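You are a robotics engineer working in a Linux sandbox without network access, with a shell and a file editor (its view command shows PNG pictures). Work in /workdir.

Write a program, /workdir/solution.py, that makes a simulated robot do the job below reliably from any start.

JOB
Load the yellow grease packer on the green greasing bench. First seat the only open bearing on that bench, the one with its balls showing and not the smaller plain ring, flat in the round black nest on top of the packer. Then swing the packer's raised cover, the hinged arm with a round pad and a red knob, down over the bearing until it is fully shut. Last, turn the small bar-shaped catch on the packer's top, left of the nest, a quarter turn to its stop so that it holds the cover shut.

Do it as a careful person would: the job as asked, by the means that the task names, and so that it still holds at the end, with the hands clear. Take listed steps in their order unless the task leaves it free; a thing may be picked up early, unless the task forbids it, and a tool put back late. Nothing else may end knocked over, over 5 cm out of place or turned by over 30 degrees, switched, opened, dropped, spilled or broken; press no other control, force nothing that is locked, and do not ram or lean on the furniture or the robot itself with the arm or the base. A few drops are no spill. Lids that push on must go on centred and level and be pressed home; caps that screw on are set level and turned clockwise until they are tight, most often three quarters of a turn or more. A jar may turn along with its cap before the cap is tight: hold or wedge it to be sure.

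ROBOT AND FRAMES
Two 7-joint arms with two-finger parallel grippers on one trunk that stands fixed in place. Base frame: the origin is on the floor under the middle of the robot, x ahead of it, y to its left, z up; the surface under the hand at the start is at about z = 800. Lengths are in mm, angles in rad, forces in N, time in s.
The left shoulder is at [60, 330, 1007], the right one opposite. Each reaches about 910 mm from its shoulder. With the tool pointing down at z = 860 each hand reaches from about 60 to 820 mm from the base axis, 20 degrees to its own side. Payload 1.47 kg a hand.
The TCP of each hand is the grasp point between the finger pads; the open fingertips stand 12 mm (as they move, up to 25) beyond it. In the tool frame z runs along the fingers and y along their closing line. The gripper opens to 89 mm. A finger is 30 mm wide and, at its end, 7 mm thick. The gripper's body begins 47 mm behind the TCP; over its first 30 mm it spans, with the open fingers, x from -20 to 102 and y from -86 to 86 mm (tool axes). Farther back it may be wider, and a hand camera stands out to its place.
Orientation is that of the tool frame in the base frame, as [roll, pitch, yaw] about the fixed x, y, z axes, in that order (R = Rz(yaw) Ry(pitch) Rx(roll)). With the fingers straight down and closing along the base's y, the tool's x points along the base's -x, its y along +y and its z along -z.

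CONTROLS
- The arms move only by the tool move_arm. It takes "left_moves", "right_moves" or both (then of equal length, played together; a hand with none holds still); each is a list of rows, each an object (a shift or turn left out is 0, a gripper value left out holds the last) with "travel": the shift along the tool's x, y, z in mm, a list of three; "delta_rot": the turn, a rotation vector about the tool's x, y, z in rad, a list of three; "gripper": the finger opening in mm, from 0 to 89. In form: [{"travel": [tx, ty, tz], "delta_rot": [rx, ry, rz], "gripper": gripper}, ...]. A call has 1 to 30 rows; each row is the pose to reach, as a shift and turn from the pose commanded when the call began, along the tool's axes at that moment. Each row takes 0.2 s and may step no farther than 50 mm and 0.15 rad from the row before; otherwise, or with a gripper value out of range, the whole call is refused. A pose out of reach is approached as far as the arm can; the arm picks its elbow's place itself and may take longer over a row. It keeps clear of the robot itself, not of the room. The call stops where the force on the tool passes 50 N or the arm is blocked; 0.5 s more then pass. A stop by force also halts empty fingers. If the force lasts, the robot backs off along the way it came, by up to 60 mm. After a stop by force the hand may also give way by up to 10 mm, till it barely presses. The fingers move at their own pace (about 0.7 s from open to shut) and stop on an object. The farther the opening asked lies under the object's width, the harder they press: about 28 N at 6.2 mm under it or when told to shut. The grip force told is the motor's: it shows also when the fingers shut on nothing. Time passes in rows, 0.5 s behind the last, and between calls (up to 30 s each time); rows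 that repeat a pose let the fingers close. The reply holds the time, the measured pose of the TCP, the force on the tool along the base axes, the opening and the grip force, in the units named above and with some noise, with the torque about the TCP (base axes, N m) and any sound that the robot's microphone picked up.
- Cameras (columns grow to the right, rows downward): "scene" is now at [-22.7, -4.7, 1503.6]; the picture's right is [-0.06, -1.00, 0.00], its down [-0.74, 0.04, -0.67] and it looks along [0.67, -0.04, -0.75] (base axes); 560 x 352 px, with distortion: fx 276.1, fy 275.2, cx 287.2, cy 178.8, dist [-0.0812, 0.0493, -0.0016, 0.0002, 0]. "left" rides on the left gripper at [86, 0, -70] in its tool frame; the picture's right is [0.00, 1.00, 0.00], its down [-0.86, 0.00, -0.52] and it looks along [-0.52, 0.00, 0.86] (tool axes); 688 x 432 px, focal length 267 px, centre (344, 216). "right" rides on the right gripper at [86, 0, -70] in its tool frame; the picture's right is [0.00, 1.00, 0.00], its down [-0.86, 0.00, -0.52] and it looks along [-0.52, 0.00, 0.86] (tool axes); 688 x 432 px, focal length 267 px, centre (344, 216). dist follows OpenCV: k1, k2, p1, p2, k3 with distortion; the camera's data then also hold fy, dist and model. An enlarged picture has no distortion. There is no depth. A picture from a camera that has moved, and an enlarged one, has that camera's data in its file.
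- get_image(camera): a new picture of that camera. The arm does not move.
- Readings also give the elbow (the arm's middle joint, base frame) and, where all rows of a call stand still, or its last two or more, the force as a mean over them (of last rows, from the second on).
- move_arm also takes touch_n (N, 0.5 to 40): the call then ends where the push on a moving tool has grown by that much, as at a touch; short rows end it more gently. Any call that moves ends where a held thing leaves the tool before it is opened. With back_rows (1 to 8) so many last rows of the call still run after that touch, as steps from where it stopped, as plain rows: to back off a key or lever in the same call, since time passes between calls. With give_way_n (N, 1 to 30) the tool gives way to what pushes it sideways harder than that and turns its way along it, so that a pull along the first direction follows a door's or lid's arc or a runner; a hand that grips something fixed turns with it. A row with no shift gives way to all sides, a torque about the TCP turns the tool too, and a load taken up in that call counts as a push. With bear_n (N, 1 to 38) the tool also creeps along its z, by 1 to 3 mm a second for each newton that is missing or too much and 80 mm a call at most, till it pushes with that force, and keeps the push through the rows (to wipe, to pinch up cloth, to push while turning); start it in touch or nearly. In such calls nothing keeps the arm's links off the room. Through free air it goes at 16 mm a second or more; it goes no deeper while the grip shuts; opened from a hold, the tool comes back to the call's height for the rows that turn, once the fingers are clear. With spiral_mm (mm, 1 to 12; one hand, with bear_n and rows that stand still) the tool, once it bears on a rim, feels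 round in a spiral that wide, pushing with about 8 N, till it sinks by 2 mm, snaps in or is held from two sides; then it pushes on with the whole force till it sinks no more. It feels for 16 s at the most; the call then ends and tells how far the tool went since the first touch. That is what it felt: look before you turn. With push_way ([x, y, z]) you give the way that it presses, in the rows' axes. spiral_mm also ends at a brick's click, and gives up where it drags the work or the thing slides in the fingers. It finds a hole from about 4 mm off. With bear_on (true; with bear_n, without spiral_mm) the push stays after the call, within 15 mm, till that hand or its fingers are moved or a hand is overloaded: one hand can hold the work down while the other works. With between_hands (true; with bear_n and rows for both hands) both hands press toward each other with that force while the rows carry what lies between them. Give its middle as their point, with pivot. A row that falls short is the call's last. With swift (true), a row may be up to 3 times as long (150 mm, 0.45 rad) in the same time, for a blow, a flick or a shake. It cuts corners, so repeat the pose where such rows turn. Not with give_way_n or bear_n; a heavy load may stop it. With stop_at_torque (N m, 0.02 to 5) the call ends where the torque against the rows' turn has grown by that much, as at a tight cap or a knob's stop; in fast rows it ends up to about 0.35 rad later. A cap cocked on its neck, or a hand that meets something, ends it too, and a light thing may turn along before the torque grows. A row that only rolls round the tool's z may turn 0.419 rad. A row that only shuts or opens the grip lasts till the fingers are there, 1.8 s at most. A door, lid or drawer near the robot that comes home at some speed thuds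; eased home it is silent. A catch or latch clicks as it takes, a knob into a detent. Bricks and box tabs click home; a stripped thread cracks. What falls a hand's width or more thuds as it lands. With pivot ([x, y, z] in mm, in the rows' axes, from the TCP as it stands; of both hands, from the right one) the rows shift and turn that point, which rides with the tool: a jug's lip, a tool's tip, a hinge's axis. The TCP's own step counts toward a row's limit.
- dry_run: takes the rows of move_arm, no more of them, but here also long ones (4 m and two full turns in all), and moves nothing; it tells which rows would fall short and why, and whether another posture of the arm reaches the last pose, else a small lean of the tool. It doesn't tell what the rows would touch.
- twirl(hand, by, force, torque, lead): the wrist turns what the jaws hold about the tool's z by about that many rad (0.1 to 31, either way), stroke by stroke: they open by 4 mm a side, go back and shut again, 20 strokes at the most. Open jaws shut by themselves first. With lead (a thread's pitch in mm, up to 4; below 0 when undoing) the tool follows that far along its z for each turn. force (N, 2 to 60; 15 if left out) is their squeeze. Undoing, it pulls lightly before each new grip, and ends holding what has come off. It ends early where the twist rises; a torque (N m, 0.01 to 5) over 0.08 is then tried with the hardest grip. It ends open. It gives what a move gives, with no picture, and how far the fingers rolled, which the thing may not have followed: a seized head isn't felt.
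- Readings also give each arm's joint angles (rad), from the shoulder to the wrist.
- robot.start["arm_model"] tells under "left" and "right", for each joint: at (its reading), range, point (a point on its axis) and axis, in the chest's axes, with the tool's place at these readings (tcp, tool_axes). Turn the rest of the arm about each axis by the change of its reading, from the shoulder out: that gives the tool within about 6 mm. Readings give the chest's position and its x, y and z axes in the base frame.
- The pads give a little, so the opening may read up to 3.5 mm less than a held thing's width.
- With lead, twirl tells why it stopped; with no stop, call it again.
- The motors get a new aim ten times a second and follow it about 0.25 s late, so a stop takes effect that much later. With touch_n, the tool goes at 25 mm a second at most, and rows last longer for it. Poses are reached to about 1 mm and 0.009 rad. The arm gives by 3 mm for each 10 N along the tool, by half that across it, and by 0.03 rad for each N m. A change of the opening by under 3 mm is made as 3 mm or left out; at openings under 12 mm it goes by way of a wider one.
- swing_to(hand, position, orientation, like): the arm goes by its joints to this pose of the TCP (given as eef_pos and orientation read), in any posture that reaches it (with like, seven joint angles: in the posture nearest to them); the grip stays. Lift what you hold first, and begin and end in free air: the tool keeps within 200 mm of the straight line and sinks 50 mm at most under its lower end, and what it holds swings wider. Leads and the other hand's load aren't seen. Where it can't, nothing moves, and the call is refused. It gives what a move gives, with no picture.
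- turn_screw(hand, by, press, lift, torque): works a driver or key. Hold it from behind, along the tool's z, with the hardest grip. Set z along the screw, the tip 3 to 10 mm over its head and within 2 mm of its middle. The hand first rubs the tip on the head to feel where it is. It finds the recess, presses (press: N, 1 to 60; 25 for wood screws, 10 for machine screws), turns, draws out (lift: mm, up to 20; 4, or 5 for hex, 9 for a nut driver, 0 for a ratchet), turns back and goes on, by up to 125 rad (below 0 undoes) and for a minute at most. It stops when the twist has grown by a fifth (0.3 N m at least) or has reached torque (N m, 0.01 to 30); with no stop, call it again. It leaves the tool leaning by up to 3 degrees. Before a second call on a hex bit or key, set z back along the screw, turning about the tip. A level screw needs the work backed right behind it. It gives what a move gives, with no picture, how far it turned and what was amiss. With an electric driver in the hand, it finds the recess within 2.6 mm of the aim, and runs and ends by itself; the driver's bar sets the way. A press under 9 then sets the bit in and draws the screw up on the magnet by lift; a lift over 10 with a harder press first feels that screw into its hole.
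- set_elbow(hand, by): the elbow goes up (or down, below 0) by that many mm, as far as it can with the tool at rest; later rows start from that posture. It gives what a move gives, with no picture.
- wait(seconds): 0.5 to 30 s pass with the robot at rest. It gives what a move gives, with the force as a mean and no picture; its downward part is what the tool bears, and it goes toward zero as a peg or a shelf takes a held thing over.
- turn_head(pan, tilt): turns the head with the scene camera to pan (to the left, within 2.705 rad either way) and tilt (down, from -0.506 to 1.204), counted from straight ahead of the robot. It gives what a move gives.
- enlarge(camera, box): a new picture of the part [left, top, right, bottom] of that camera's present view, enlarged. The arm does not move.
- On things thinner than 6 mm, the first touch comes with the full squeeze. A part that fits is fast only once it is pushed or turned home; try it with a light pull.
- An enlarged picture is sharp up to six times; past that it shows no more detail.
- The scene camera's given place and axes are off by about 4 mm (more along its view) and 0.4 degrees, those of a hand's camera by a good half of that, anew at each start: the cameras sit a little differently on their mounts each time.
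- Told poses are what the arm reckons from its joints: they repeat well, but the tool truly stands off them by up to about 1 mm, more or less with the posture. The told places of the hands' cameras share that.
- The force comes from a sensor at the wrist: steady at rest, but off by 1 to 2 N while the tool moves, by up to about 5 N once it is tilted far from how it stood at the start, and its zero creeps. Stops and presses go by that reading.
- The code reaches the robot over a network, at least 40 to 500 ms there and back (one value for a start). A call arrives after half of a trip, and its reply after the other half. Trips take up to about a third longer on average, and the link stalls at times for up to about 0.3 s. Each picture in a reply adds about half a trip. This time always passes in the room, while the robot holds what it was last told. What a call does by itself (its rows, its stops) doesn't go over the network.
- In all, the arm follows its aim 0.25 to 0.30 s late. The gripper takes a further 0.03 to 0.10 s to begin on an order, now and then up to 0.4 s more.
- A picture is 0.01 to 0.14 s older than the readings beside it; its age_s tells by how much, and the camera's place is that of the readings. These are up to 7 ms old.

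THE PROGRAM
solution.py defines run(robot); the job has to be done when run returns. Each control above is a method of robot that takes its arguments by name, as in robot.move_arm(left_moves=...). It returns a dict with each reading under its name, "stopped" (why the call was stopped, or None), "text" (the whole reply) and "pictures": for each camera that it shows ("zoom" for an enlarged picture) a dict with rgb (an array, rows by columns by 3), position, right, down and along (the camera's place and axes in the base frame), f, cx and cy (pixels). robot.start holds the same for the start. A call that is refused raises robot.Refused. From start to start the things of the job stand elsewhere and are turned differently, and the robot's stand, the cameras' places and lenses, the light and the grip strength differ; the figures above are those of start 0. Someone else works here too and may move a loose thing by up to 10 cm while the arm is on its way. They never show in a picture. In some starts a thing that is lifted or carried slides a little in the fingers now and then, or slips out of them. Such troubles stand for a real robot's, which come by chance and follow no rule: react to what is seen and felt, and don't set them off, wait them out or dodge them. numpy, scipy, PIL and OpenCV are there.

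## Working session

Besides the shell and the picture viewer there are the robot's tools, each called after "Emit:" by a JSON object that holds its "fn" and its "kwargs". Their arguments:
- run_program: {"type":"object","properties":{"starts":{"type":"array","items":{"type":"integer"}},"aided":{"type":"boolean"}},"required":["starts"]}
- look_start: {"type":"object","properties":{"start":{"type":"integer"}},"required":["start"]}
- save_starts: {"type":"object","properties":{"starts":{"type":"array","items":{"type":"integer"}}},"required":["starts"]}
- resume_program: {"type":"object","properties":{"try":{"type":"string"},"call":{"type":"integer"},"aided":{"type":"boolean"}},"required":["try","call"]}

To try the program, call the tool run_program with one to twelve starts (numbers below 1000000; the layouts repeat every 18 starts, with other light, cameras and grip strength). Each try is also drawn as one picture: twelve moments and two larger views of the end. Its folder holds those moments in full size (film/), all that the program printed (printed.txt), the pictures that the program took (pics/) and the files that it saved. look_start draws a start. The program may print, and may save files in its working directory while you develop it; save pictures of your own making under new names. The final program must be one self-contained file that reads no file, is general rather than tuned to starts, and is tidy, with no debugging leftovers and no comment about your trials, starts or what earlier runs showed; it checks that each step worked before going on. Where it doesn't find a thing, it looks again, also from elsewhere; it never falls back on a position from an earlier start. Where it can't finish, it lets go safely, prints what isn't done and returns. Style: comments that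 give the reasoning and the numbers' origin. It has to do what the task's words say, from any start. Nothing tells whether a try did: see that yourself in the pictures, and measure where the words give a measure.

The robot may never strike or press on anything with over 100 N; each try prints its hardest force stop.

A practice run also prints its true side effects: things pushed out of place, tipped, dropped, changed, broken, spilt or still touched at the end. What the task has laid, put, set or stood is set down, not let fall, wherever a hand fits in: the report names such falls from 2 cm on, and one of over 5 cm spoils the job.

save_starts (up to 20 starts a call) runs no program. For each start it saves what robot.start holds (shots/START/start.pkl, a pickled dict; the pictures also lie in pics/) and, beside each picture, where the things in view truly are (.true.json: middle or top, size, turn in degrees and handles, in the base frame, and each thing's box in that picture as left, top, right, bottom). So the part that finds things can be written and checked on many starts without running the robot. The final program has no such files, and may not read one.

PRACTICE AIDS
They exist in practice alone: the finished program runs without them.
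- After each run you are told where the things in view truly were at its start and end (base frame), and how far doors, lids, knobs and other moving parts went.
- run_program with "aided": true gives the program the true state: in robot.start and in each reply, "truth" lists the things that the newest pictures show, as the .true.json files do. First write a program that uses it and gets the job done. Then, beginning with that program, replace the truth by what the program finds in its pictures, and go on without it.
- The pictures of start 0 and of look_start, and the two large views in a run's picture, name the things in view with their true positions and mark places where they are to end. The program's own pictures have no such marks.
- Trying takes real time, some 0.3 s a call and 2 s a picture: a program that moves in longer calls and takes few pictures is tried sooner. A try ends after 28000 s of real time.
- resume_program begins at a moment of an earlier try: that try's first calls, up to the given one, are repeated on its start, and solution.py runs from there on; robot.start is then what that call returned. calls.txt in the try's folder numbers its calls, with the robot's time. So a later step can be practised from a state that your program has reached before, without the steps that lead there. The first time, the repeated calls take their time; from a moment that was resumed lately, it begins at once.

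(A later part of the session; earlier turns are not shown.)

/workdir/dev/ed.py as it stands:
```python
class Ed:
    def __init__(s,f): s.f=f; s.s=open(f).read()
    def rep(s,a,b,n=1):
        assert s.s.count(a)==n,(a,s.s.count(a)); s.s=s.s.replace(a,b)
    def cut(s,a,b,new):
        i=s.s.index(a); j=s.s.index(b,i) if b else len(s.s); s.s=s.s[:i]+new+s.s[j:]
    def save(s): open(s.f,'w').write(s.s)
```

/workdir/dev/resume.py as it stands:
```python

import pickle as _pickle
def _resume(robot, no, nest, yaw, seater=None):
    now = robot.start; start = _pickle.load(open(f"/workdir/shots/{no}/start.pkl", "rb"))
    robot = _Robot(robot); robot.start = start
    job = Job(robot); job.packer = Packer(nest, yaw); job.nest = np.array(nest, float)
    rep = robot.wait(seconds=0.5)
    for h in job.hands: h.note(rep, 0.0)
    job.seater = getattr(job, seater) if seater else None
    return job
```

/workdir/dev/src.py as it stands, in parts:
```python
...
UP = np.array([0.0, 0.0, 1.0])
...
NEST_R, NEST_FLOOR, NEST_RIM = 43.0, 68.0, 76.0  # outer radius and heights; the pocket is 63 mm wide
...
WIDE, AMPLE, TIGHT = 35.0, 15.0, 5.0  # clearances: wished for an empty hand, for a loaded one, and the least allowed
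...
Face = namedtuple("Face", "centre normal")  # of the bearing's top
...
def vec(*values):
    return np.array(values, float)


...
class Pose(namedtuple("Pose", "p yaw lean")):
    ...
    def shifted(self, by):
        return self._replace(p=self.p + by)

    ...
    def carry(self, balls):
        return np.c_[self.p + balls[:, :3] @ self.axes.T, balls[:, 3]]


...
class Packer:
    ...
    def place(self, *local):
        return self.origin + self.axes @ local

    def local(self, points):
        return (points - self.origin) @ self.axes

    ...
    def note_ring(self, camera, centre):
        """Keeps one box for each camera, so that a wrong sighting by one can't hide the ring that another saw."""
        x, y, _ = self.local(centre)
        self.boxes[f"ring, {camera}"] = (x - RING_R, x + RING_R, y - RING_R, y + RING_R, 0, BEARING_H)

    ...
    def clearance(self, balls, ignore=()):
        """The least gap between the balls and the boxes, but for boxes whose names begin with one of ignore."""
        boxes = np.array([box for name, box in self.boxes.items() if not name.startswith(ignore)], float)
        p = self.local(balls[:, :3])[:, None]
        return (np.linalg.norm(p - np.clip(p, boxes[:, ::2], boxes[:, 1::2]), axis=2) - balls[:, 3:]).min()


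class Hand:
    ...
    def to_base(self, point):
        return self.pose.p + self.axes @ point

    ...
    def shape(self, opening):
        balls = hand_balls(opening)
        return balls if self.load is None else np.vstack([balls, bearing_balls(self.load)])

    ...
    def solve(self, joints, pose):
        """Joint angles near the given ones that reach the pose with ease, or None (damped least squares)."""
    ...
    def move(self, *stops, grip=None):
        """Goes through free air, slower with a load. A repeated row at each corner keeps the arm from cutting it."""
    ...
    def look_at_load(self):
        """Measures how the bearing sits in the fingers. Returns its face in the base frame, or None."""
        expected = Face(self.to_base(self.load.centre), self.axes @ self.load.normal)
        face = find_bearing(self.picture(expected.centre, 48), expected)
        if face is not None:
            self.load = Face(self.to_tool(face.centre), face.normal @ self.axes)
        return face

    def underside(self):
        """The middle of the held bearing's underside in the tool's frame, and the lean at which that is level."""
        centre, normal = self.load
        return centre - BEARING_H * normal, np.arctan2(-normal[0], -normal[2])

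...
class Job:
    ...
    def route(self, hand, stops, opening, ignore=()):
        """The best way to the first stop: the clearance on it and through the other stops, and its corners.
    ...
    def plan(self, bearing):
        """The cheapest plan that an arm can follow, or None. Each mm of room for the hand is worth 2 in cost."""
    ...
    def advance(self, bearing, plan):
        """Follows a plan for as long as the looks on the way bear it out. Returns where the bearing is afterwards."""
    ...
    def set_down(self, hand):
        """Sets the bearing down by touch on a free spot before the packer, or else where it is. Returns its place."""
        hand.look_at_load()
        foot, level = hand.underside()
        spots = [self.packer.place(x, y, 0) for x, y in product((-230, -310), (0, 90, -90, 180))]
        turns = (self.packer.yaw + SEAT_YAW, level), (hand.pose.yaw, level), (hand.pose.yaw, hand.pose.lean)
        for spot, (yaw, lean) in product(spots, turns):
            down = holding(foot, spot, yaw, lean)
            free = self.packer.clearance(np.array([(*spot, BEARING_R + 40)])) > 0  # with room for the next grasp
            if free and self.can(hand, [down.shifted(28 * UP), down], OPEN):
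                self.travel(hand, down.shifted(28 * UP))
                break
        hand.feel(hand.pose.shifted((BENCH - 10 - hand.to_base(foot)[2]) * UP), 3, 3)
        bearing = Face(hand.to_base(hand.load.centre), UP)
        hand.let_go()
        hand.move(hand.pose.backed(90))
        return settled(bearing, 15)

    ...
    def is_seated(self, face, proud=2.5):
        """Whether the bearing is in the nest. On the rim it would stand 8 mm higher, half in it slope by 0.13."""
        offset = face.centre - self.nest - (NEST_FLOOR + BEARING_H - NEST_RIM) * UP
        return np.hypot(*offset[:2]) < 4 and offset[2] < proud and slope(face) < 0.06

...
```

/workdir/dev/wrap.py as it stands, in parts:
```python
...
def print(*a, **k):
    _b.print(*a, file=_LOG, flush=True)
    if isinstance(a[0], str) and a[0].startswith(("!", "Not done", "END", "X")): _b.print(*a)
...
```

View /tmp/m.png

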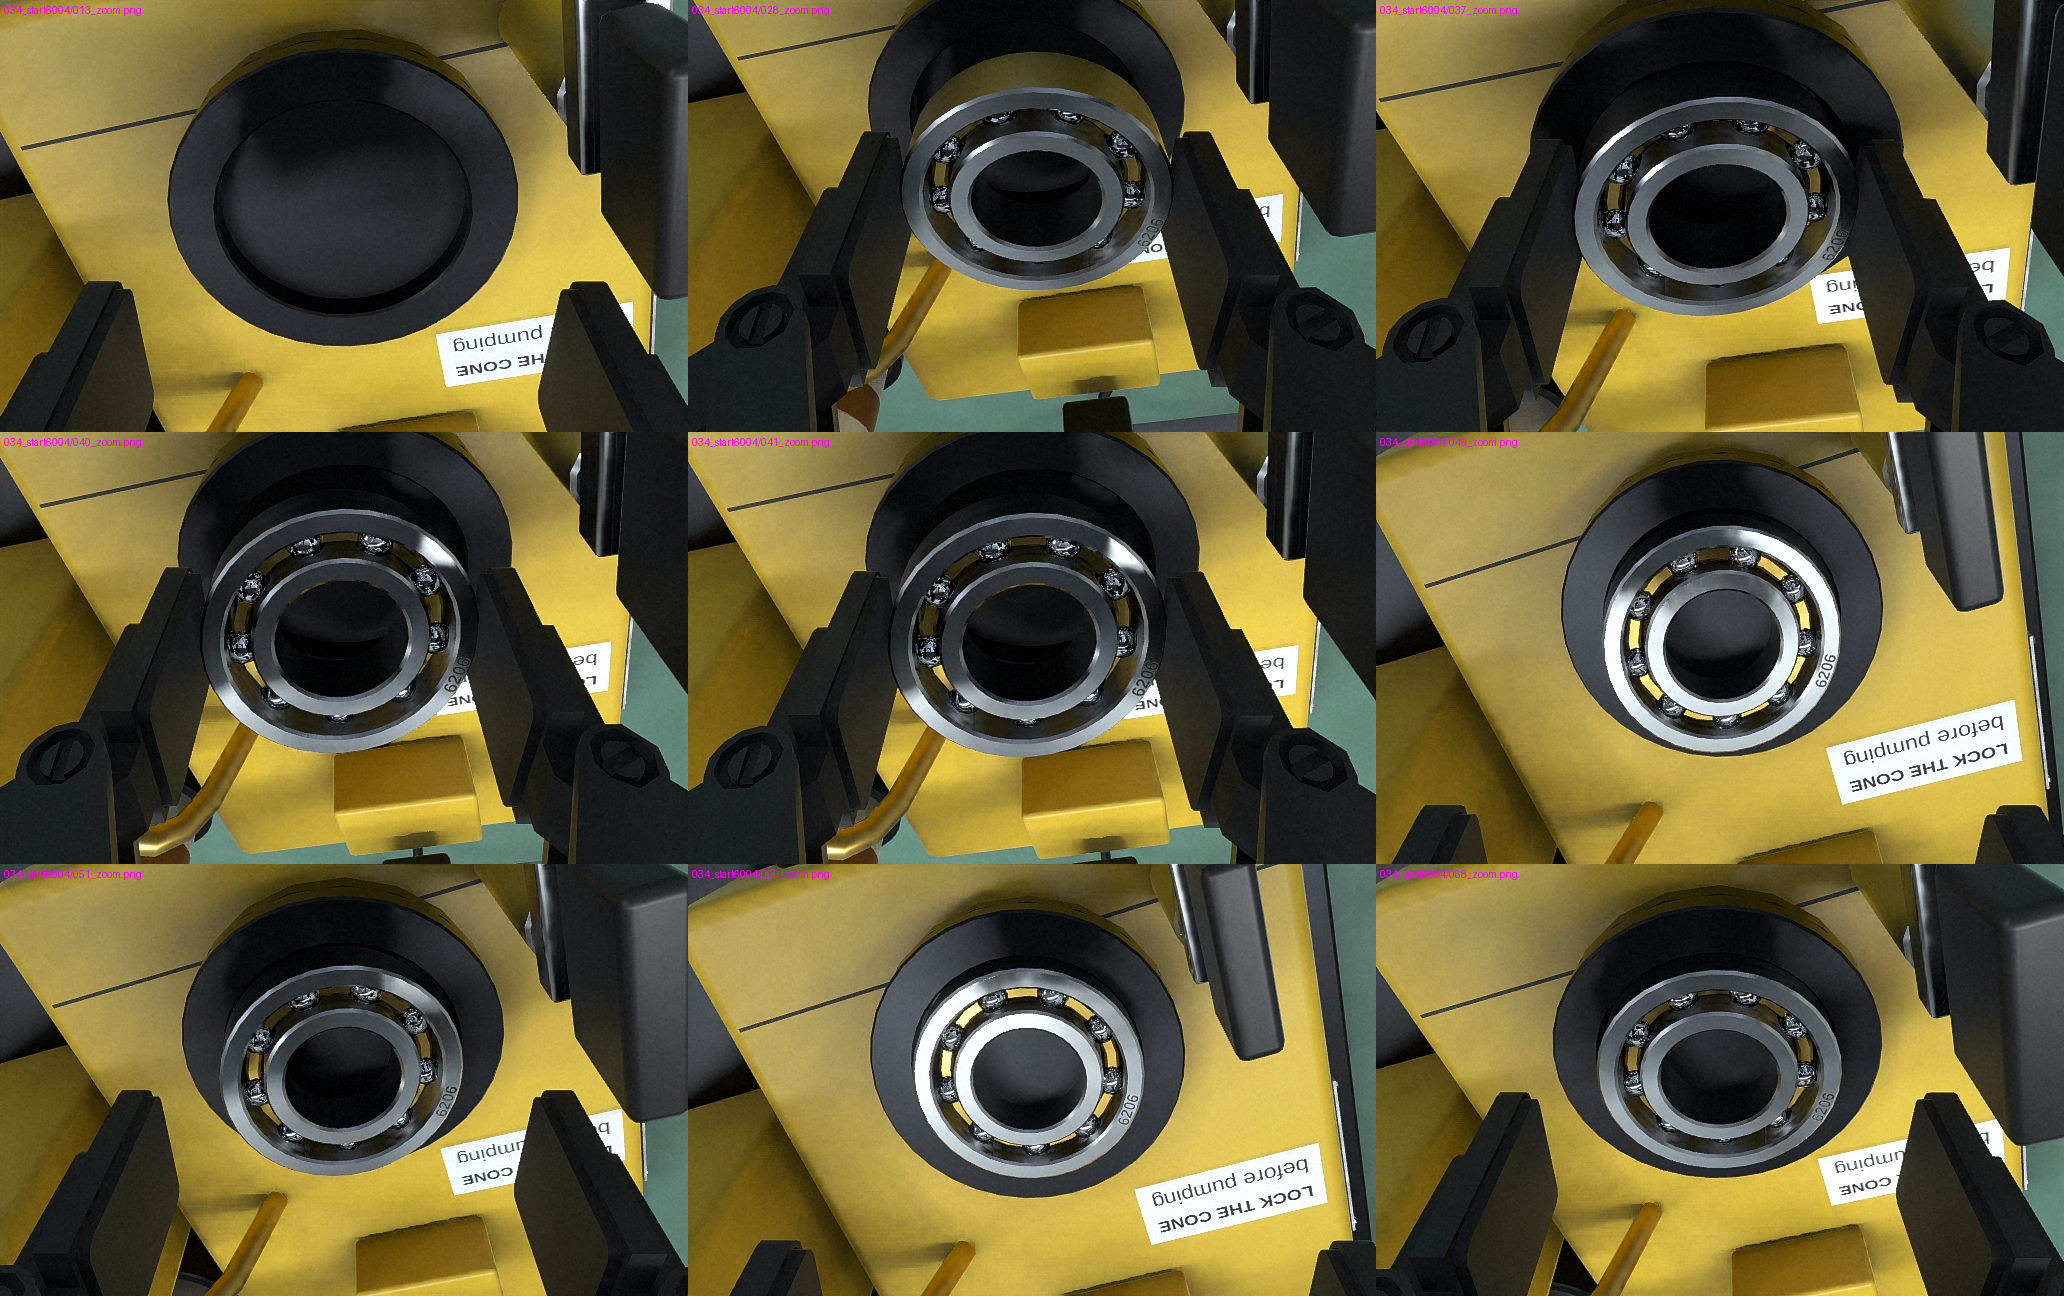

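```bash
cd /workdir && cat dev/src.py dev/wrap.py > solution.py && cat >> solution.py <<'EOF'

_sd = Job.set_down
def _set_down(self, hand):
    _can = self.can
    def can(hand, stops, opening, ignore=()):
        r, way = self.route(hand, stops, opening, ignore)
        sh = hand.shape(opening)
        def worst(pose):
            b = pose.carry(sh)
            return min((round(float(self.packer.clearance(b, tuple(m for m in self.packer.boxes if m != n and not n.startswith(m)))), 1), n) for n in self.packer.boxes)
        print("C can", round(r, 1), self.packer.local(stops[0].p), round(stops[0].lean, 2), "here", worst(hand.pose), "there", worst(stops[0]), worst(stops[1]))
        return r > TIGHT
    self.can = can
    try: return _sd(self, hand)
    finally: del self.can
Job.set_down = _set_down
EOF
```

```text
(no output)
```

Emit:
{"fn": "run_program", "kwargs": {"starts": [6004]}}

```text
start 6004: the program ran to its end; ended at 121 s after 58 calls; force stops 0; side effects: none; picture: runs/035_start6004/film.png
truly, at the start (base frame, mm): open bearing middle [247.0, -178.0, 808.0], turned 153.0 degrees; grease packer nest top [565.0, -25.0, 868.0], turned -90.0 degrees; grease packer clamp middle [691.0, -25.0, 1009.0], turned to 95.0 degrees (shut 0.0, open 95.0); grease packer catch middle [521.0, 28.0, 922.0], turned to 90.0 degrees (shut 0.0, open 90.0); shrink freezer power switch middle [460.0, 240.0, 1000.0], turned to 90.0 degrees (shut 0.0, open 90.0); grease pump lever middle [590.0, -200.0, 1024.0], turned to -0.0 degrees (shut 0.0, open 50.0); steel ball middle [620.0, -400.0, 1014.0], turned 90.0 degrees; steel ball middle [620.0, -400.0, 1000.0], turned 90.0 degrees; shrink freezer door middle [477.0, 460.0, 990.0], turned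 to 0.0 degrees (shut 0.0, open 115.0); steel ball middle [620.0, -400.0, 986.0], turned 90.0 degrees; inner ring middle [247.0, -178.0, 808.0], turned to 0.0 degrees (shut 0.0, open 360.0); steel ball middle [620.0, -400.0, 972.0], turned 90.0 degrees; steel ball middle [620.0, -400.0, 959.0], turned 90.0 degrees; grease rag middle [310.0, -298.0, 801.0], its own corners [[220.0, -232.0, 801.0], [221.0, -233.0, 803.0], [416.0, -272.0, 802.0], [416.0, -269.0, 801.0]], 53% lying open; ball dispenser plunger middle [579.0, -400.0, 918.0], slid to -0.0 (shut 0.0, open 23.0); inner ring middle [320.0, -20.0, 808.0], turned 78.0 degrees
truly, at the end (base frame, mm): open bearing middle [565.0, -25.0, 876.0], turned 149.0 degrees; grease packer nest top [565.0, -25.0, 868.0], turned -90.0 degrees; grease packer clamp middle [567.0, -25.0, 902.0], turned to 0.2 degrees (shut 0.0, open 95.0); grease packer catch middle [530.0, 19.0, 922.0], turned to 0.0 degrees (shut 0.0, open 90.0); shrink freezer door middle [477.0, 460.0, 990.0], turned to 0.0 degrees (shut 0.0, open 115.0); shrink freezer power switch middle [460.0, 240.0, 1000.0], turned to 90.0 degrees (shut 0.0, open 90.0); steel ball middle [620.0, -400.0, 1028.0], turned 90.0 degrees; steel ball middle [620.0, -400.0, 1014.0], turned 90.0 degrees; steel ball middle [620.0, -400.0, 1000.0], turned 90.0 degrees; steel ball middle [620.0, -400.0, 986.0], turned 90.0 degrees; grease rag middle [310.0, -298.0, 801.0], its own corners [[220.0, -232.0, 801.0], [221.0, -233.0, 803.0], [416.0, -272.0, 802.0], [416.0, -269.0, 801.0]], 53% lying open; ball dispenser plunger middle [579.0, -400.0, 918.0], slid to -0.0 (shut 0.0, open 23.0); steel ball middle [620.0, -400.0, 972.0], turned 90.0 degrees; steel ball middle [620.0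, -400.0, 959.0], turned 90.0 degrees; grease pump lever middle [590.0, -200.0, 1024.0], turned to -0.0 degrees (shut 0.0, open 50.0); steel ball middle [620.0, -400.0, 945.0], turned 90.0 degrees
truly, parts that move: grease packer clamp turns from 0 (shut) to 95 (open) degrees: 95 at the start, 0.2 to 95 on the way, 0.2 at the end; grease packer catch turns from 0 (shut) to 90 (open) degrees: 90 at the start, -0 to 90 on the way, 0 at the end; shrink freezer power switch turns from 0 (shut) to 90 (open) degrees: 90 at the start, 90 to 90 on the way, 90 at the end; grease pump lever turns from 0 (shut) to 50 (open) degrees: -0 at the start, -0 to -0 on the way, -0 at the end; shrink freezer door turns from 0 (shut) to 115 (open) degrees: 0 at the start, 0 to 0 on the way, 0 at the end; inner ring turns from 0 (shut) to 360 (open) degrees: 0 at the start, 0 to 0 on the way, 0 at the end; ball dispenser plunger slides from 0 (shut) to 23 (open) mm: -0 at the start, -0 to -0 on the way, -0 at the end; inner ring turns from 0 (shut) to 360 (open) degrees: 0 at the start, 0 to 0 on the way, 0 at the end
END t 120.8
```

```bash
cd /workdir && cut -c1-260 runs/035_start6004/log.txt | sed -n 1,110p
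```

```text
> find_packer #None t0
   #1 t2.6 l n9 [ 269.1  420.1 1180.1] [-0.0, -2.24] F [0.  0.2 0.1] w 88.8 j3,7 -0.332 -2.239   
   #2 t5.1 r n8 [ 269.2 -420.1 1179.8] [0.0, 2.24] F [-0.1  0.   0.1] w 88.8 j3,7 -0.438 -2.0   
N find_packer [567. -18. 876.] yaw -0.19 [] err None
> load_bearing #4 t7
V #7 bearing [ 250.4 -173.   814. ] n [-0.009, 0.002] [0.96] d760 err None tilt None
R ring {'scene': (-245, 5)}
> measure_nest #7 t9
   #8 t14.1 r n14 [516.2 -42.2 994. ] [0.0, 2.92] F [-0.1 -0.4  0.3] w 76.0 j3,7 -0.559 -2.452   
   #10 t16.7 r n5 [565.4 -25.3 935.5] [0.0, 2.92] F [ 0.1 -0.1  0.3] w 76.0 j3,7 -0.55 -2.545   
N measure_nest [564.4 -25.2 871.4] yaw -0.19 [0.96, 1.0] err None
P seat right yaw -0.15 lean 0.00 [-314.4 -148.4   29. ] cpu 0.1
> advance #11 t17
   #12 t20.7 r n12 [ 249.9 -173.1  918.8] [0.0, 2.99] F [ 0.  -0.5 -0.1] w 76.0 j3,7 -0.333 -2.051   
V #14 bearing [ 246.7 -177.9  811.8] n [-0.008, -0.003] [0.94] d197 err None tilt None
R ring {'scene': (-245, 5), 'right': (-247, 2)}
   #15 t23.5 r n2 [ 245.7 -177.2  859.8] [-0.01, 2.99] F [-0.5 -0.4  0.3] w 76.0 j3,7 -0.41 -2.042   
V #16 bearing [ 246.6 -177.8  812.4] n [-0.002, -0.007] [0.94] d147 err None tilt None
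   #17 t26.5 r n7 [ 246.9 -177.1  829. ] [-0.0, 2.99] F [-0.1 -0.2  0.2] w 76.0 j3,7 -0.443 -2.042 {'touch_n': 5}  
> pick_up #17 t26
   #18 t28.5 r n3 [ 247.  -177.   829.2] [0.0, 3.0] F [ 0.4 -0.2  0. ] w 62.0 j3,7 -0.445 -2.051   
   #19 t29.9 r n2 [ 246.3 -177.9  860.4] [0.0, 3.0] F [-0.1 -0.6 -2.2] w 62.0 j3,7 -0.403 -2.047   
> seat #19 t30
   #20 t32.9 r n10 [445.5 -59.  859.5] [-0.0, 2.92] F [ 0.  -0.6 -1.9] w 62.0 j3,7 -0.565 -2.403   
   #21 t34.4 r n3 [444.3 -61.2 924.1] [-0.0, 2.92] F [-0.2 -0.2 -1.8] w 62.0 j3,7 -0.562 -2.335   
   #22 t36.9 r n8 [564.9 -25.  917.4] [0.0, 2.92] F [-0.3 -0.4 -2.1] w 62.0 j3,7 -0.559 -2.552   
V #23 bearing [565.6 -23.7 900.3] n [-0.008, 0.006] [0.94] d124 err None tilt None
> tilt_in #23 t37
   #24 t38.9 r n2 [562.6 -25.9 913.2] [0.13, 2.92] F [-0.1 -0.8 -2.1] w 62.0 j3,7 -0.634 -2.489   
   #25 t40.0 r n1 [562.5 -25.6 912. ] [0.14, 2.92] F [-0.4 -0.9 -2.1] w 62.0 j3,7 -0.635 -2.484   
   #26 t42.0 r n5 [562.6 -26.5 904.5] [0.14, 2.92] F [-0.2 -0.4 -2. ] w 62.0 j3,7 -0.628 -2.487 {'touch_n': 2.5}  
   #27 t44.9 r n13 [560.2 -25.1 905. ] [0.14, 2.92] F [ 0.4  0.1 -2.4] w 62.0 j3,7 -0.628 -2.48 {'touch_n': 3} stopped in row 10 (right hand): the force on the tool changed by as much as was asked; the commanded pose now lies on the row's li 
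   #28 t47.4 r n8 [564.1 -26.2 901.2] [-0.01, 2.92] F [ 1.9  1.9 -1.8] w 62.0 j3,7 -0.564 -2.573 {'touch_n': 8}  
   #29 t49.8 r n6 [564.8 -26.4 896.7] [-0.0, 2.92] F [ 0.9  0.  -1.2] w 62.0 j3,7 -0.56 -2.567 {'touch_n': 7} stopped in row 6 (right hand): the force on the tool changed by as much as was asked; the commanded pose now lies on the row's lin 
V #30 bearing [565.2 -25.5 879.4] n [-0.013, 0.013] [0.91] d124 err None tilt None
   #31 t52.2 r n3 [564.3 -26.7 896.4] [-0.0, 2.92] F [ 0.2 -0.1  0. ] w 75.5 j3,7 -0.559 -2.567   
   #32 t53.6 r n2 [564.1 -25.  936. ] [-0.0, 2.92] F [-0.2 -0.1  0.1] w 75.5 j3,7 -0.56 -2.543   
V #33 bearing [564.3 -25.1 880.3] n [-0.004, -0.001] [0.91] d153 err None tilt None
> swing_cover #33 t54
   #34 t57.0 r n9 [ 645.   -25.2 1148.2] [0.6, 3.14] F [-0.2 -0.6 -0.6] w 44.5 j3,7 -0.644 -2.564   
   #35 t60.7 r n14 [ 684.3  -25.2 1090.8] [0.61, -3.14] F [-0.5 -0.7 -0.6] w 44.5 j3,7 -0.654 -2.63 {'touch_n': 5}  
   #36 t62.3 r n3 [ 684.4  -25.5 1090.7] [0.61, -3.14] F [-0.6 -0.8 -0.5] w 44.5 j3,7 -0.654 -2.63   
   #37 t64.7 r n3 [ 684.3  -26.3 1091. ] [0.61, -3.14] F [-0.3 -0.7 -0.4] w 24.0 j3,7 -0.654 -2.63   
   #38 t70.5 r n24 [496.9 -26.1 940.7] [0.24, 3.14] F [ 1.9 -2.9 -0.3] w 24.0 j3,7 -0.55 -2.423   
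   #39 t74.5 r n24 [496.1 -26.2 923.9] [0.2, 3.14] F [-0.2 -3.6  1. ] w 24.0 j3,7 -0.623 -2.48 {'touch_n': 7} stopped in row 16 (right hand): the force on the tool changed by as much as was asked; the commanded pose now lies on the row's li 
   #40 t76.3 r n3 [495.2 -24.7 924.2] [0.19, 3.14] F [-0.3 -0.3  0. ] w 32.0 j3,7 -0.62 -2.487   
   #41 t78.2 r n4 [ 473.7  -24.6 1031.9] [0.19, 3.14] F [-0.4 -0.6 -0.4] w 32.0 j3,7 -0.579 -2.402   
> check_cover #41 t78
   #42 t79.6 r n2 [495.2 -24.4 999.8] [0.0, 3.13] F [-0.1 -0.2  0.4] w 0.0 j3,7 -0.606 -2.616   
   #44 t84.0 r n15 [494.1 -25.3 963.8] [0.0, 3.14] F [-0.1 -0.6  0.6] w 0.0 j3,7 -0.585 -2.627 {'touch_n': 4} stopped in row 14 (right hand): the force on the tool changed by as much as was asked; the commanded pose now lies on the row's li 
   #45 t85.4 r n2 [ 494.5  -24.9 1014.6] [-0.0, 3.14] F [-0.2 -0.6  0.1] w 0.0 j3,7 -0.574 -2.615   
> turn_catch #45 t85
   #46 t90.0 r n14 [ 271.3 -419.9 1181. ] [0.0, 2.25] F [-0.1 -0.2  0. ] w 0.0 j3,7 -0.449 -1.997   
   #47 t96.1 l n23 [531.6  28.5 996.1] [-0.0, -3.14] F [ 0.1 -0.1  0.1] w 29.5 j3,7 -0.005 -2.571   
   #48 t98.9 l n9 [529.5  28.7 951.1] [-0.0, 3.14] F [-0.1 -0.1  0.3] w 29.5 j3,7 0.003 -2.571 {'touch_n': 5}  
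   #49 t100.4 l n3 [529.6  28.6 951.5] [0.0, 3.14] F [-0.1  0.   0. ] w 29.5 j3,7 0.003 -2.571   
   #50 t102.3 l n3 [529.5  28.2 951.7] [0.0, 3.14] F [-0.2 -0.2  0.3] w 8.8 j3,7 0.003 -2.571   
   #51 t104.2 l n5 [529.5  28.1 951.7] [0.0, -2.75] F [0.5 0.3 0. ] w 8.8 j3,7 -0.031 -2.189 {'stop_at_torque': 0.3}  
   #52 t106.1 l n5 [529.6  28.  951.7] [0.0, -2.35] F [ 0.1 -0.2 -0.1] w 8.8 j3,7 -0.07 -1.791 {'stop_at_torque': 0.3}  
   #53 t108.1 l n5 [529.7  27.9 951.7] [0.0, -1.94] F [ 0.9 -2.5  0.1] w 8.8 j3,7 -0.106 -1.391 {'stop_at_torque': 0.3}  
   #54 t110.0 l n5 [529.8  27.9 951.7] [0.0, -1.65] F [-0.4 -0.2  0.3] w 8.8 j3,7 -0.134 -1.108 {'stop_at_torque': 0.3}  
   #55 t112.0 l n5 [529.8  27.8 951.6] [0.0, -1.57] F [ 0.   0.1 -0.1] w 9.2 j3,7 -0.14 -1.028 {'stop_at_torque': 0.3} stopped in row 5 (left hand): the torque grew by the amount asked; the commanded pose is now the measured one {'heard': 'click'}
   #56 t113.8 l n3 [529.8  27.8 951.6] [0.0, -1.57] F [-0.1  0.1  0. ] w 26.0 j3,7 -0.14 -1.028   
   #57 t115.1 l n2 [ 529.8   27.7 1010. ] [0.0, -1.57] F [ 0.3 -0.1 -0.8] w 26.0 j3,7 -0.133 -1.023   
   #58 t120.8 l n23 [ 268.5  419.8 1180.8] [0.0, -2.24] F [-0.2  0.1 -0.2] w 26.0 j3,7 -0.471 -1.868   
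END t 120.8
```

Emit:
{"fn": "save_starts", "kwargs": {"starts": [6004]}}

```text
shots/6004: start.pkl, pics/000_scene.true.json, pics/000_right.true.json, pics/000_left.true.json
```

```bash
cd /workdir && cat > dev/exp_down.py <<'EOF'

def worst(packer, b):
    out = []
    for n, box in packer.boxes.items():
        box = np.array(box, float); p = packer.local(b[:, :3])
        d = np.linalg.norm(p - np.clip(p, box[::2], box[1::2]), axis=1) - b[:, 3]
        out.append((round(float(d.min()), 1), n, int(d.argmin())))
    return min(out)
def run(robot):
    job = _resume(robot, 6004, (564.4, -25.2, 871.4), -0.003, "right"); h = job.right
    job.packer.note_ring("scene", vec(320, -20, 816))
    h.load = Face(vec(0, 0, 13), vec(0, 0, -1))
    print("X", h.pose, h.look_at_load(), h.underside())
    _can = job.can
    def can(hand, stops, opening, ignore=()):
        r, way = job.route(hand, stops, opening, ignore)
        sh = hand.shape(opening)
        print("X can", round(r, 1), job.packer.local(stops[0].p), round(stops[0].lean, 2), "here", worst(job.packer, hand.pose.carry(sh)), "there", worst(job.packer, stops[0].carry(sh)), worst(job.packer, stops[1].carry(sh)), way and len(way), "reach", hand.solve(hand.joints, hand.pose) is not None)
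        return r > TIGHT
    job.can = can
    job.set_down(h)
EOF
cat dev/src.py dev/wrap.py dev/resume.py dev/exp_down.py > solution.py
```

```text
(no output)
```

Emit:
{"fn": "resume_program", "kwargs": {"try": "034_start6004", "call": 31}}

```text
start 6004: the program ran to its end; ended at 63 s after 6 calls; force stops 0; side effects: none; picture: runs/037_start6004/film.png
truly, at the start (base frame, mm): open bearing middle [247.0, -178.0, 808.0], turned 153.0 degrees; grease packer nest top [565.0, -25.0, 868.0], turned -90.0 degrees; grease packer clamp middle [691.0, -25.0, 1009.0], turned to 95.0 degrees (shut 0.0, open 95.0); grease packer catch middle [521.0, 28.0, 922.0], turned to 90.0 degrees (shut 0.0, open 90.0); shrink freezer power switch middle [460.0, 240.0, 1000.0], turned to 90.0 degrees (shut 0.0, open 90.0); grease pump lever middle [590.0, -200.0, 1024.0], turned to -0.0 degrees (shut 0.0, open 50.0); steel ball middle [620.0, -400.0, 1014.0], turned 90.0 degrees; steel ball middle [620.0, -400.0, 1000.0], turned 90.0 degrees; shrink freezer door middle [477.0, 460.0, 990.0], turned to 0.0 degrees (shut 0.0, open 115.0); steel ball middle [620.0, -400.0, 986.0], turned 90.0 degrees; inner ring middle [247.0, -178.0, 808.0], turned to 0.0 degrees (shut 0.0, open 360.0); steel ball middle [620.0, -400.0, 972.0], turned 90.0 degrees; steel ball middle [620.0, -400.0, 959.0], turned 90.0 degrees; grease rag middle [310.0, -298.0, 801.0], its own corners [[220.0, -232.0, 801.0], [221.0, -233.0, 803.0], [416.0, -272.0, 802.0], [416.0, -269.0, 801.0]], 53% lying open; ball dispenser plunger middle [579.0, -400.0, 918.0], slid to -0.0 (shut 0.0, open 23.0); inner ring middle [320.0, -20.0, 808.0], turned 78.0 degrees
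truly, at the end (base frame, mm): open bearing middle [566.0, -26.0, 881.0], turned 147.0 degrees; grease packer nest top [565.0, -25.0, 868.0], turned -90.0 degrees; grease packer clamp middle [691.0, -25.0, 1009.0], turned to 95.0 degrees (shut 0.0, open 95.0); grease packer catch middle [521.0, 28.0, 922.0], turned to 90.0 degrees (shut 0.0, open 90.0); inner ring middle [566.0, -26.0, 881.0], turned to -0.1 degrees (shut 0.0, open 360.0); grease pump lever middle [590.0, -200.0, 1024.0], turned to -0.0 degrees (shut 0.0, open 50.0); grease cartridge middle [701.0, -150.0, 895.0], turned -90.0 degrees; shrink freezer door middle [477.0, 460.0, 990.0], turned to 0.0 degrees (shut 0.0, open 115.0); shrink freezer power switch middle [460.0, 240.0, 1000.0], turned to 90.0 degrees (shut 0.0, open 90.0); inner ring middle [320.0, -20.0, 808.0], turned 78.0 degrees; steel ball middle [620.0, -400.0, 986.0], turned 90.0 degrees; steel ball middle [620.0, -400.0, 1000.0], turned 90.0 degrees; steel ball middle [620.0, -400.0, 972.0], turned 90.0 degrees; steel ball middle [620.0, -400.0, 1014.0], turned 90.0 degrees; steel ball middle [620.0, -400.0, 959.0], turned 90.0 degrees; steel ball middle [620.0, -400.0, 945.0], turned 90.0 degrees
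truly, parts that move: grease packer clamp turns from 0 (shut) to 95 (open) degrees: 95 at the start, 95 to 95 on the way, 95 at the end; grease packer catch turns from 0 (shut) to 90 (open) degrees: 90 at the start, 90 to 90 on the way, 90 at the end; shrink freezer power switch turns from 0 (shut) to 90 (open) degrees: 90 at the start, 90 to 90 on the way, 90 at the end; grease pump lever turns from 0 (shut) to 50 (open) degrees: -0 at the start, -0 to -0 on the way, -0 at the end; shrink freezer door turns from 0 (shut) to 115 (open) degrees: 0 at the start, 0 to 0 on the way, 0 at the end; inner ring turns from 0 (shut) to 360 (open) degrees: 0 at the start, 0 to 0 on the way, 0 at the end; ball dispenser plunger slides from 0 (shut) to 23 (open) mm: -0 at the start, -0 to -0 on the way, -0 at the end; inner ring turns from 0 (shut) to 360 (open) degrees: -0 at the start, -0 to -0 on the way, -0 at the end
X Pose(p=array([565.6, -27.9, 910.7]), yaw=np.float64(-0.22359265358979297), lean=np.float64(-0.0)) Face(centre=array([564.4, -26.1, 896.9]), normal=array([-0.2,  0.1,  1. ])) (array([-1.9,  0.1, 29.4]), np.float64(-0.21731219355021378))
X can 0.0 [-225.6  -91.1   57.1] -0.22 here (-0.1, 'nest', 50) there (39.9, 'ring, scene', 29) (24.9, 'ring, scene', 33) None reach True
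X can 0.0 [-225.6  -91.1   57.1] -0.22 here (-0.1, 'nest', 50) there (39.9, 'ring, scene', 29) (24.9, 'ring, scene', 33) None reach True
X can 0.0 [-231.9  -89.7   57.4] -0.0 here (-0.1, 'nest', 50) there (37.5, 'ring, scene', 29) (22.9, 'ring, scene', 33) None reach True
X can 0.0 [-225.6  178.9   57.1] -0.22 here (-0.1, 'nest', 50) there (51.4, 'freezer switch', 44) (53.0, 'freezer switch', 44) None reach True
X can 0.0 [-225.6  178.9   57.1] -0.22 here (-0.1, 'nest', 50) there (51.4, 'freezer switch', 44) (53.0, 'freezer switch', 44) None reach True
X can 0.0 [-231.9  180.3   57.4] -0.0 here (-0.1, 'nest', 50) there (78.0, 'freezer switch', 44) (78.8, 'freezer switch', 44) None reach True
X can 0.0 [-305.6   88.9   57.1] -0.22 here (-0.1, 'nest', 50) there (49.3, 'ring, scene', 9) (39.4, 'ring, scene', 12) None reach True
X can 0.0 [-305.6   88.9   57.1] -0.22 here (-0.1, 'nest', 50) there (49.3, 'ring, scene', 9) (39.4, 'ring, scene', 12) None reach True
X can 0.0 [-311.9   90.3   57.4] -0.0 here (-0.1, 'nest', 50) there (53.2, 'ring, scene', 9) (45.6, 'ring, scene', 12) None reach True
X can 0.0 [-305.6  -91.1   57.1] -0.22 here (-0.1, 'nest', 50) there (46.1, 'ring, scene', 27) (33.6, 'ring, scene', 30) None reach True
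X can 0.0 [-305.6  -91.1   57.1] -0.22 here (-0.1, 'nest', 50) there (46.1, 'ring, scene', 27) (33.6, 'ring, scene', 30) None reach True
X can 0.0 [-311.9  -89.7   57.4] -0.0 here (-0.1, 'nest', 50) there (48.4, 'ring, scene', 27) (36.6, 'ring, scene', 30) None reach True
X can 0.0 [-305.6  178.9   57.1] -0.22 here (-0.1, 'nest', 50) there (114.6, 'ring, scene', 12) (104.4, 'ring, scene', 20) None reach True
X can 0.0 [-305.6  178.9   57.1] -0.22 here (-0.1, 'nest', 50) there (114.6, 'ring, scene', 12) (104.4, 'ring, scene', 20) None reach True
X can 0.0 [-311.9  180.3   57.4] -0.0 here (-0.1, 'nest', 50) there (118.5, 'ring, scene', 12) (112.5, 'ring, scene', 12) None reach True
```

```bash
cd /workdir && python3 - <<'EOF'
import sys; sys.path.insert(0,'dev')
from ed import Ed
e=Ed('dev/src.py')
e.rep('''        foot, level = hand.underside()
        spots = [self.packer.place(x, y, 0)''','''        foot, level = hand.underside()
        # Ways are planned from free air: 22 mm over the rim, even a bearing that hangs askew clears the nest.
        *middle, height = self.packer.local(hand.to_base(foot))
        if np.hypot(*middle) < NEST_R and height < NEST_RIM + 20:
            hand.move(hand.pose.shifted((NEST_RIM + 22 - height) * UP))
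        spots = [self.packer.place(x, y, 0)''')
e.save()
EOF
cat > dev/exp_down.py <<'EOF'

def run(robot):
    job = _resume(robot, 6004, (564.4, -25.2, 871.4), -0.003, "right"); h = job.right
    job.packer.note_ring("scene", vec(320, -20, 816))
    h.load = Face(vec(0, 0, 13), vec(0, 0, -1))
    b = job.set_down(h)
    for _ in range(5):
        b = job.advance(b, job.plan(b))
        if job.is_seated(b): break
    print("X", job.is_seated(b), b)
EOF
cat dev/src.py dev/wrap.py dev/resume.py dev/exp_down.py > solution.py
```

```text
(no output)
```

Emit:
{"fn": "resume_program", "kwargs": {"try": "034_start6004", "call": 31}}

```text
start 6004: the program ran to its end; ended at 103 s after 29 calls; force stops 0; side effects: none; picture: runs/038_start6004/film.png
truly, at the start (base frame, mm): open bearing middle [247.0, -178.0, 808.0], turned 153.0 degrees; grease packer nest top [565.0, -25.0, 868.0], turned -90.0 degrees; grease packer clamp middle [691.0, -25.0, 1009.0], turned to 95.0 degrees (shut 0.0, open 95.0); grease packer catch middle [521.0, 28.0, 922.0], turned to 90.0 degrees (shut 0.0, open 90.0); shrink freezer power switch middle [460.0, 240.0, 1000.0], turned to 90.0 degrees (shut 0.0, open 90.0); grease pump lever middle [590.0, -200.0, 1024.0], turned to -0.0 degrees (shut 0.0, open 50.0); steel ball middle [620.0, -400.0, 1014.0], turned 90.0 degrees; steel ball middle [620.0, -400.0, 1000.0], turned 90.0 degrees; shrink freezer door middle [477.0, 460.0, 990.0], turned to 0.0 degrees (shut 0.0, open 115.0); steel ball middle [620.0, -400.0, 986.0], turned 90.0 degrees; inner ring middle [247.0, -178.0, 808.0], turned to 0.0 degrees (shut 0.0, open 360.0); steel ball middle [620.0, -400.0, 972.0], turned 90.0 degrees; steel ball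 middle [620.0, -400.0, 959.0], turned 90.0 degrees; grease rag middle [310.0, -298.0, 801.0], its own corners [[220.0, -232.0, 801.0], [221.0, -233.0, 803.0], [416.0, -272.0, 802.0], [416.0, -269.0, 801.0]], 53% lying open; ball dispenser plunger middle [579.0, -400.0, 918.0], slid to -0.0 (shut 0.0, open 23.0); inner ring middle [320.0, -20.0, 808.0], turned 78.0 degrees
truly, at the end (base frame, mm): open bearing middle [565.0, -24.0, 876.0], turned 143.0 degrees; grease packer nest top [565.0, -25.0, 868.0], turned -90.0 degrees; grease packer clamp middle [691.0, -25.0, 1009.0], turned to 95.0 degrees (shut 0.0, open 95.0); grease packer catch middle [521.0, 28.0, 922.0], turned to 90.0 degrees (shut 0.0, open 90.0); inner ring middle [565.0, -24.0, 876.0], turned to -0.1 degrees (shut 0.0, open 360.0); grease cartridge middle [701.0, -150.0, 895.0], turned -90.0 degrees; grease pump lever middle [590.0, -200.0, 1024.0], turned to -0.0 degrees (shut 0.0, open 50.0); inner ring middle [320.0, -20.0, 808.0], turned 78.0 degrees; shrink freezer door middle [477.0, 460.0, 990.0], turned to 0.0 degrees (shut 0.0, open 115.0); shrink freezer power switch middle [460.0, 240.0, 1000.0], turned to 90.0 degrees (shut 0.0, open 90.0); ball dispenser plunger middle [579.0, -400.0, 918.0], slid to -0.0 (shut 0.0, open 23.0); steel ball cup middle [638.0, -392.0, 834.0], turned 90.0 degrees; grease rag middle [310.0, -298.0, 801.0], its own corners [[220.0, -232.0, 801.0], [221.0, -233.0, 803.0], [416.0, -272.0, 802.0], [416.0, -269.0, 801.0]], 53% lying open; ball dispenser reset button middle [644.0, -453.0, 915.0], slid to -0.0 (shut 0.0, open 4.0)
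truly, parts that move: grease packer clamp turns from 0 (shut) to 95 (open) degrees: 95 at the start, 95 to 95 on the way, 95 at the end; grease packer catch turns from 0 (shut) to 90 (open) degrees: 90 at the start, 90 to 90 on the way, 90 at the end; shrink freezer power switch turns from 0 (shut) to 90 (open) degrees: 90 at the start, 90 to 90 on the way, 90 at the end; grease pump lever turns from 0 (shut) to 50 (open) degrees: -0 at the start, -0 to -0 on the way, -0 at the end; shrink freezer door turns from 0 (shut) to 115 (open) degrees: 0 at the start, 0 to 0 on the way, 0 at the end; inner ring turns from 0 (shut) to 360 (open) degrees: 0 at the start, 0 to 0 on the way, 0 at the end; ball dispenser plunger slides from 0 (shut) to 23 (open) mm: -0 at the start, -0 to -0 on the way, -0 at the end; inner ring turns from 0 (shut) to 360 (open) degrees: -0.1 at the start, -0.1 to -0.1 on the way, -0.1 at the end
X True Face(centre=array([564.5, -24.5, 880. ]), normal=array([-0., -0.,  1.]))
```

```bash
cd /workdir && d=$(ls -d runs/*_start6004 | tail -1); echo $d; cut -c1-200 $d/log.txt
```

```text
runs/038_start6004
> set_down #1 t55
V #2 bearing [564.4 -26.1 896.9] n [-0.193, 0.12] [0.51, 0.91] d120 err None tilt None
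   #3 t57.1 r n1 [565.9 -28.  927. ] [-0.01, 2.92] F [-0.2 -0.2 -2.2] w 62.5 j3,7 -0.557 -2.559   
   #4 t62.6 r n22 [ 338.5 -117.1  856.3] [-0.21, 2.92] F [ 0.  -0.1 -2. ] w 62.5 j3,7 -0.696 -2.381   
   #5 t65.9 r n13 [ 338.2 -116.4  827.8] [-0.21, 2.92] F [ 0.  -0.1 -1.3] w 62.5 j3,7 -0.703 -2.459 {'touch_n': 3} stopped in row 12 (right hand): the force on the tool changed by as much as was asked
   #6 t67.8 r n3 [ 338.5 -116.3  827.5] [-0.21, 2.92] F [0.  0.1 0.3] w 76.0 j3,7 -0.705 -2.461   
   #7 t69.5 r n3 [ 357.4 -120.3  915.8] [-0.21, 2.92] F [0.3 0.2 0.2] w 76.0 j3,7 -0.663 -2.349   
P seat right yaw -0.15 lean 0.00 [-229.9  -89.5   29. ] cpu 0.1
> advance #7 t70
   #8 t70.9 r n2 [ 334.7 -114.5  919.2] [0.0, 2.99] F [ 0.1 -0.5  0.1] w 76.0 j3,7 -0.494 -2.14   
V #10 bearing [ 335.1 -113.3  811.5] n [-0.008, 0.001] [0.94] d199 err None tilt None
R ring {'scene': (-244, 4), 'right': (-247, 3)}
   #11 t73.7 r n2 [ 334.  -112.5  858.5] [-0.0, 2.98] F [-0.3 -0.1 -0.1] w 76.0 j3,7 -0.531 -2.162   
V #12 bearing [ 335.4 -113.4  812.1] n [-0.006, -0.003] [0.92] d146 err None tilt None
   #13 t76.5 r n6 [ 335.2 -113.6  828.8] [-0.0, 2.99] F [ 0.2 -0.1  0. ] w 76.0 j3,7 -0.557 -2.215 {'touch_n': 5}  
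> pick_up #13 t76
   #14 t78.5 r n3 [ 335.1 -113.5  829.1] [-0.0, 2.99] F [ 0.   0.1 -0.1] w 61.5 j3,7 -0.557 -2.215   
   #15 t79.8 r n2 [ 334.8 -113.2  860.8] [-0.0, 2.99] F [-0.5 -0.1 -2. ] w 61.5 j3,7 -0.569 -2.164   
> seat #15 t80
   #16 t81.9 r n5 [444.7 -59.8 859.2] [-0.0, 2.92] F [-0.5 -0.2 -2. ] w 61.5 j3,7 -0.614 -2.41   
   #17 t83.4 r n3 [443.4 -60.3 923.6] [0.0, 2.92] F [-0.3 -0.2 -1.8] w 61.5 j3,7 -0.611 -2.334   
   #18 t86.1 r n8 [564.7 -24.6 919. ] [0.0, 2.92] F [-0.3 -0.2 -1.9] w 61.5 j3,7 -0.595 -2.566   
V #19 bearing [565.5 -24.1 901.7] n [-0.013, 0.002] [0.91] d124 err None tilt None
> tilt_in #19 t86
   #20 t88.1 r n2 [561.8 -25.9 912. ] [0.13, 2.92] F [-0.1 -0.6 -2.1] w 61.5 j3,7 -0.635 -2.487   
   #21 t89.3 r n1 [561.8 -25.8 912.3] [0.13, 2.92] F [ 0.  -0.5 -2. ] w 61.5 j3,7 -0.634 -2.487   
   #22 t91.2 r n5 [562.8 -24.6 904.6] [0.13, 2.93] F [ 0.  -0.4 -1.7] w 61.5 j3,7 -0.661 -2.515 {'touch_n': 2.5}  
   #23 t93.8 r n12 [560.3 -24.7 905. ] [0.13, 2.92] F [ 0.5 -1.3 -1.7] w 61.5 j3,7 -0.663 -2.505 {'touch_n': 3} stopped in row 9 (right hand): the force on the tool changed by as much as was asked; th
   #24 t96.4 r n8 [564.5 -25.7 900.8] [-0.02, 2.92] F [ 0.5 -3.3 -1. ] w 61.5 j3,7 -0.597 -2.587 {'touch_n': 8}  
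   #25 t98.7 r n6 [564.8 -26.  896.6] [-0.02, 2.92] F [ 0.1 -1.6 -1.6] w 61.5 j3,7 -0.588 -2.588 {'touch_n': 7} stopped in row 6 (right hand): the force on the tool changed by as much as was asked; th
V #26 bearing [565.2 -25.  879.5] n [-0.01, 0.003] [0.91] d123 err None tilt None
   #27 t101.1 r n3 [564.2 -25.1 896.6] [-0.02, 2.92] F [ 0.2 -0.3 -0.1] w 76.5 j3,7 -0.588 -2.587   
   #28 t102.5 r n2 [564.6 -25.7 935. ] [-0.01, 2.92] F [-0.2 -0.6  0.1] w 76.5 j3,7 -0.592 -2.562   
V #29 bearing [564.5 -24.5 880. ] n [-0.006, -0.004] [0.91] d153 err None tilt None
X True Face(centre=array([564.5, -24.5, 880. ]), normal=array([-0., -0.,  1.]))
```

```bash
cd /workdir && cp dev/src.py dev/final.py && cp dev/src.py solution.py && awk 'length>120' solution.py; md5sum solution.py
```

```text
00101fd2768afd299b58fb343b275e45  solution.py
```

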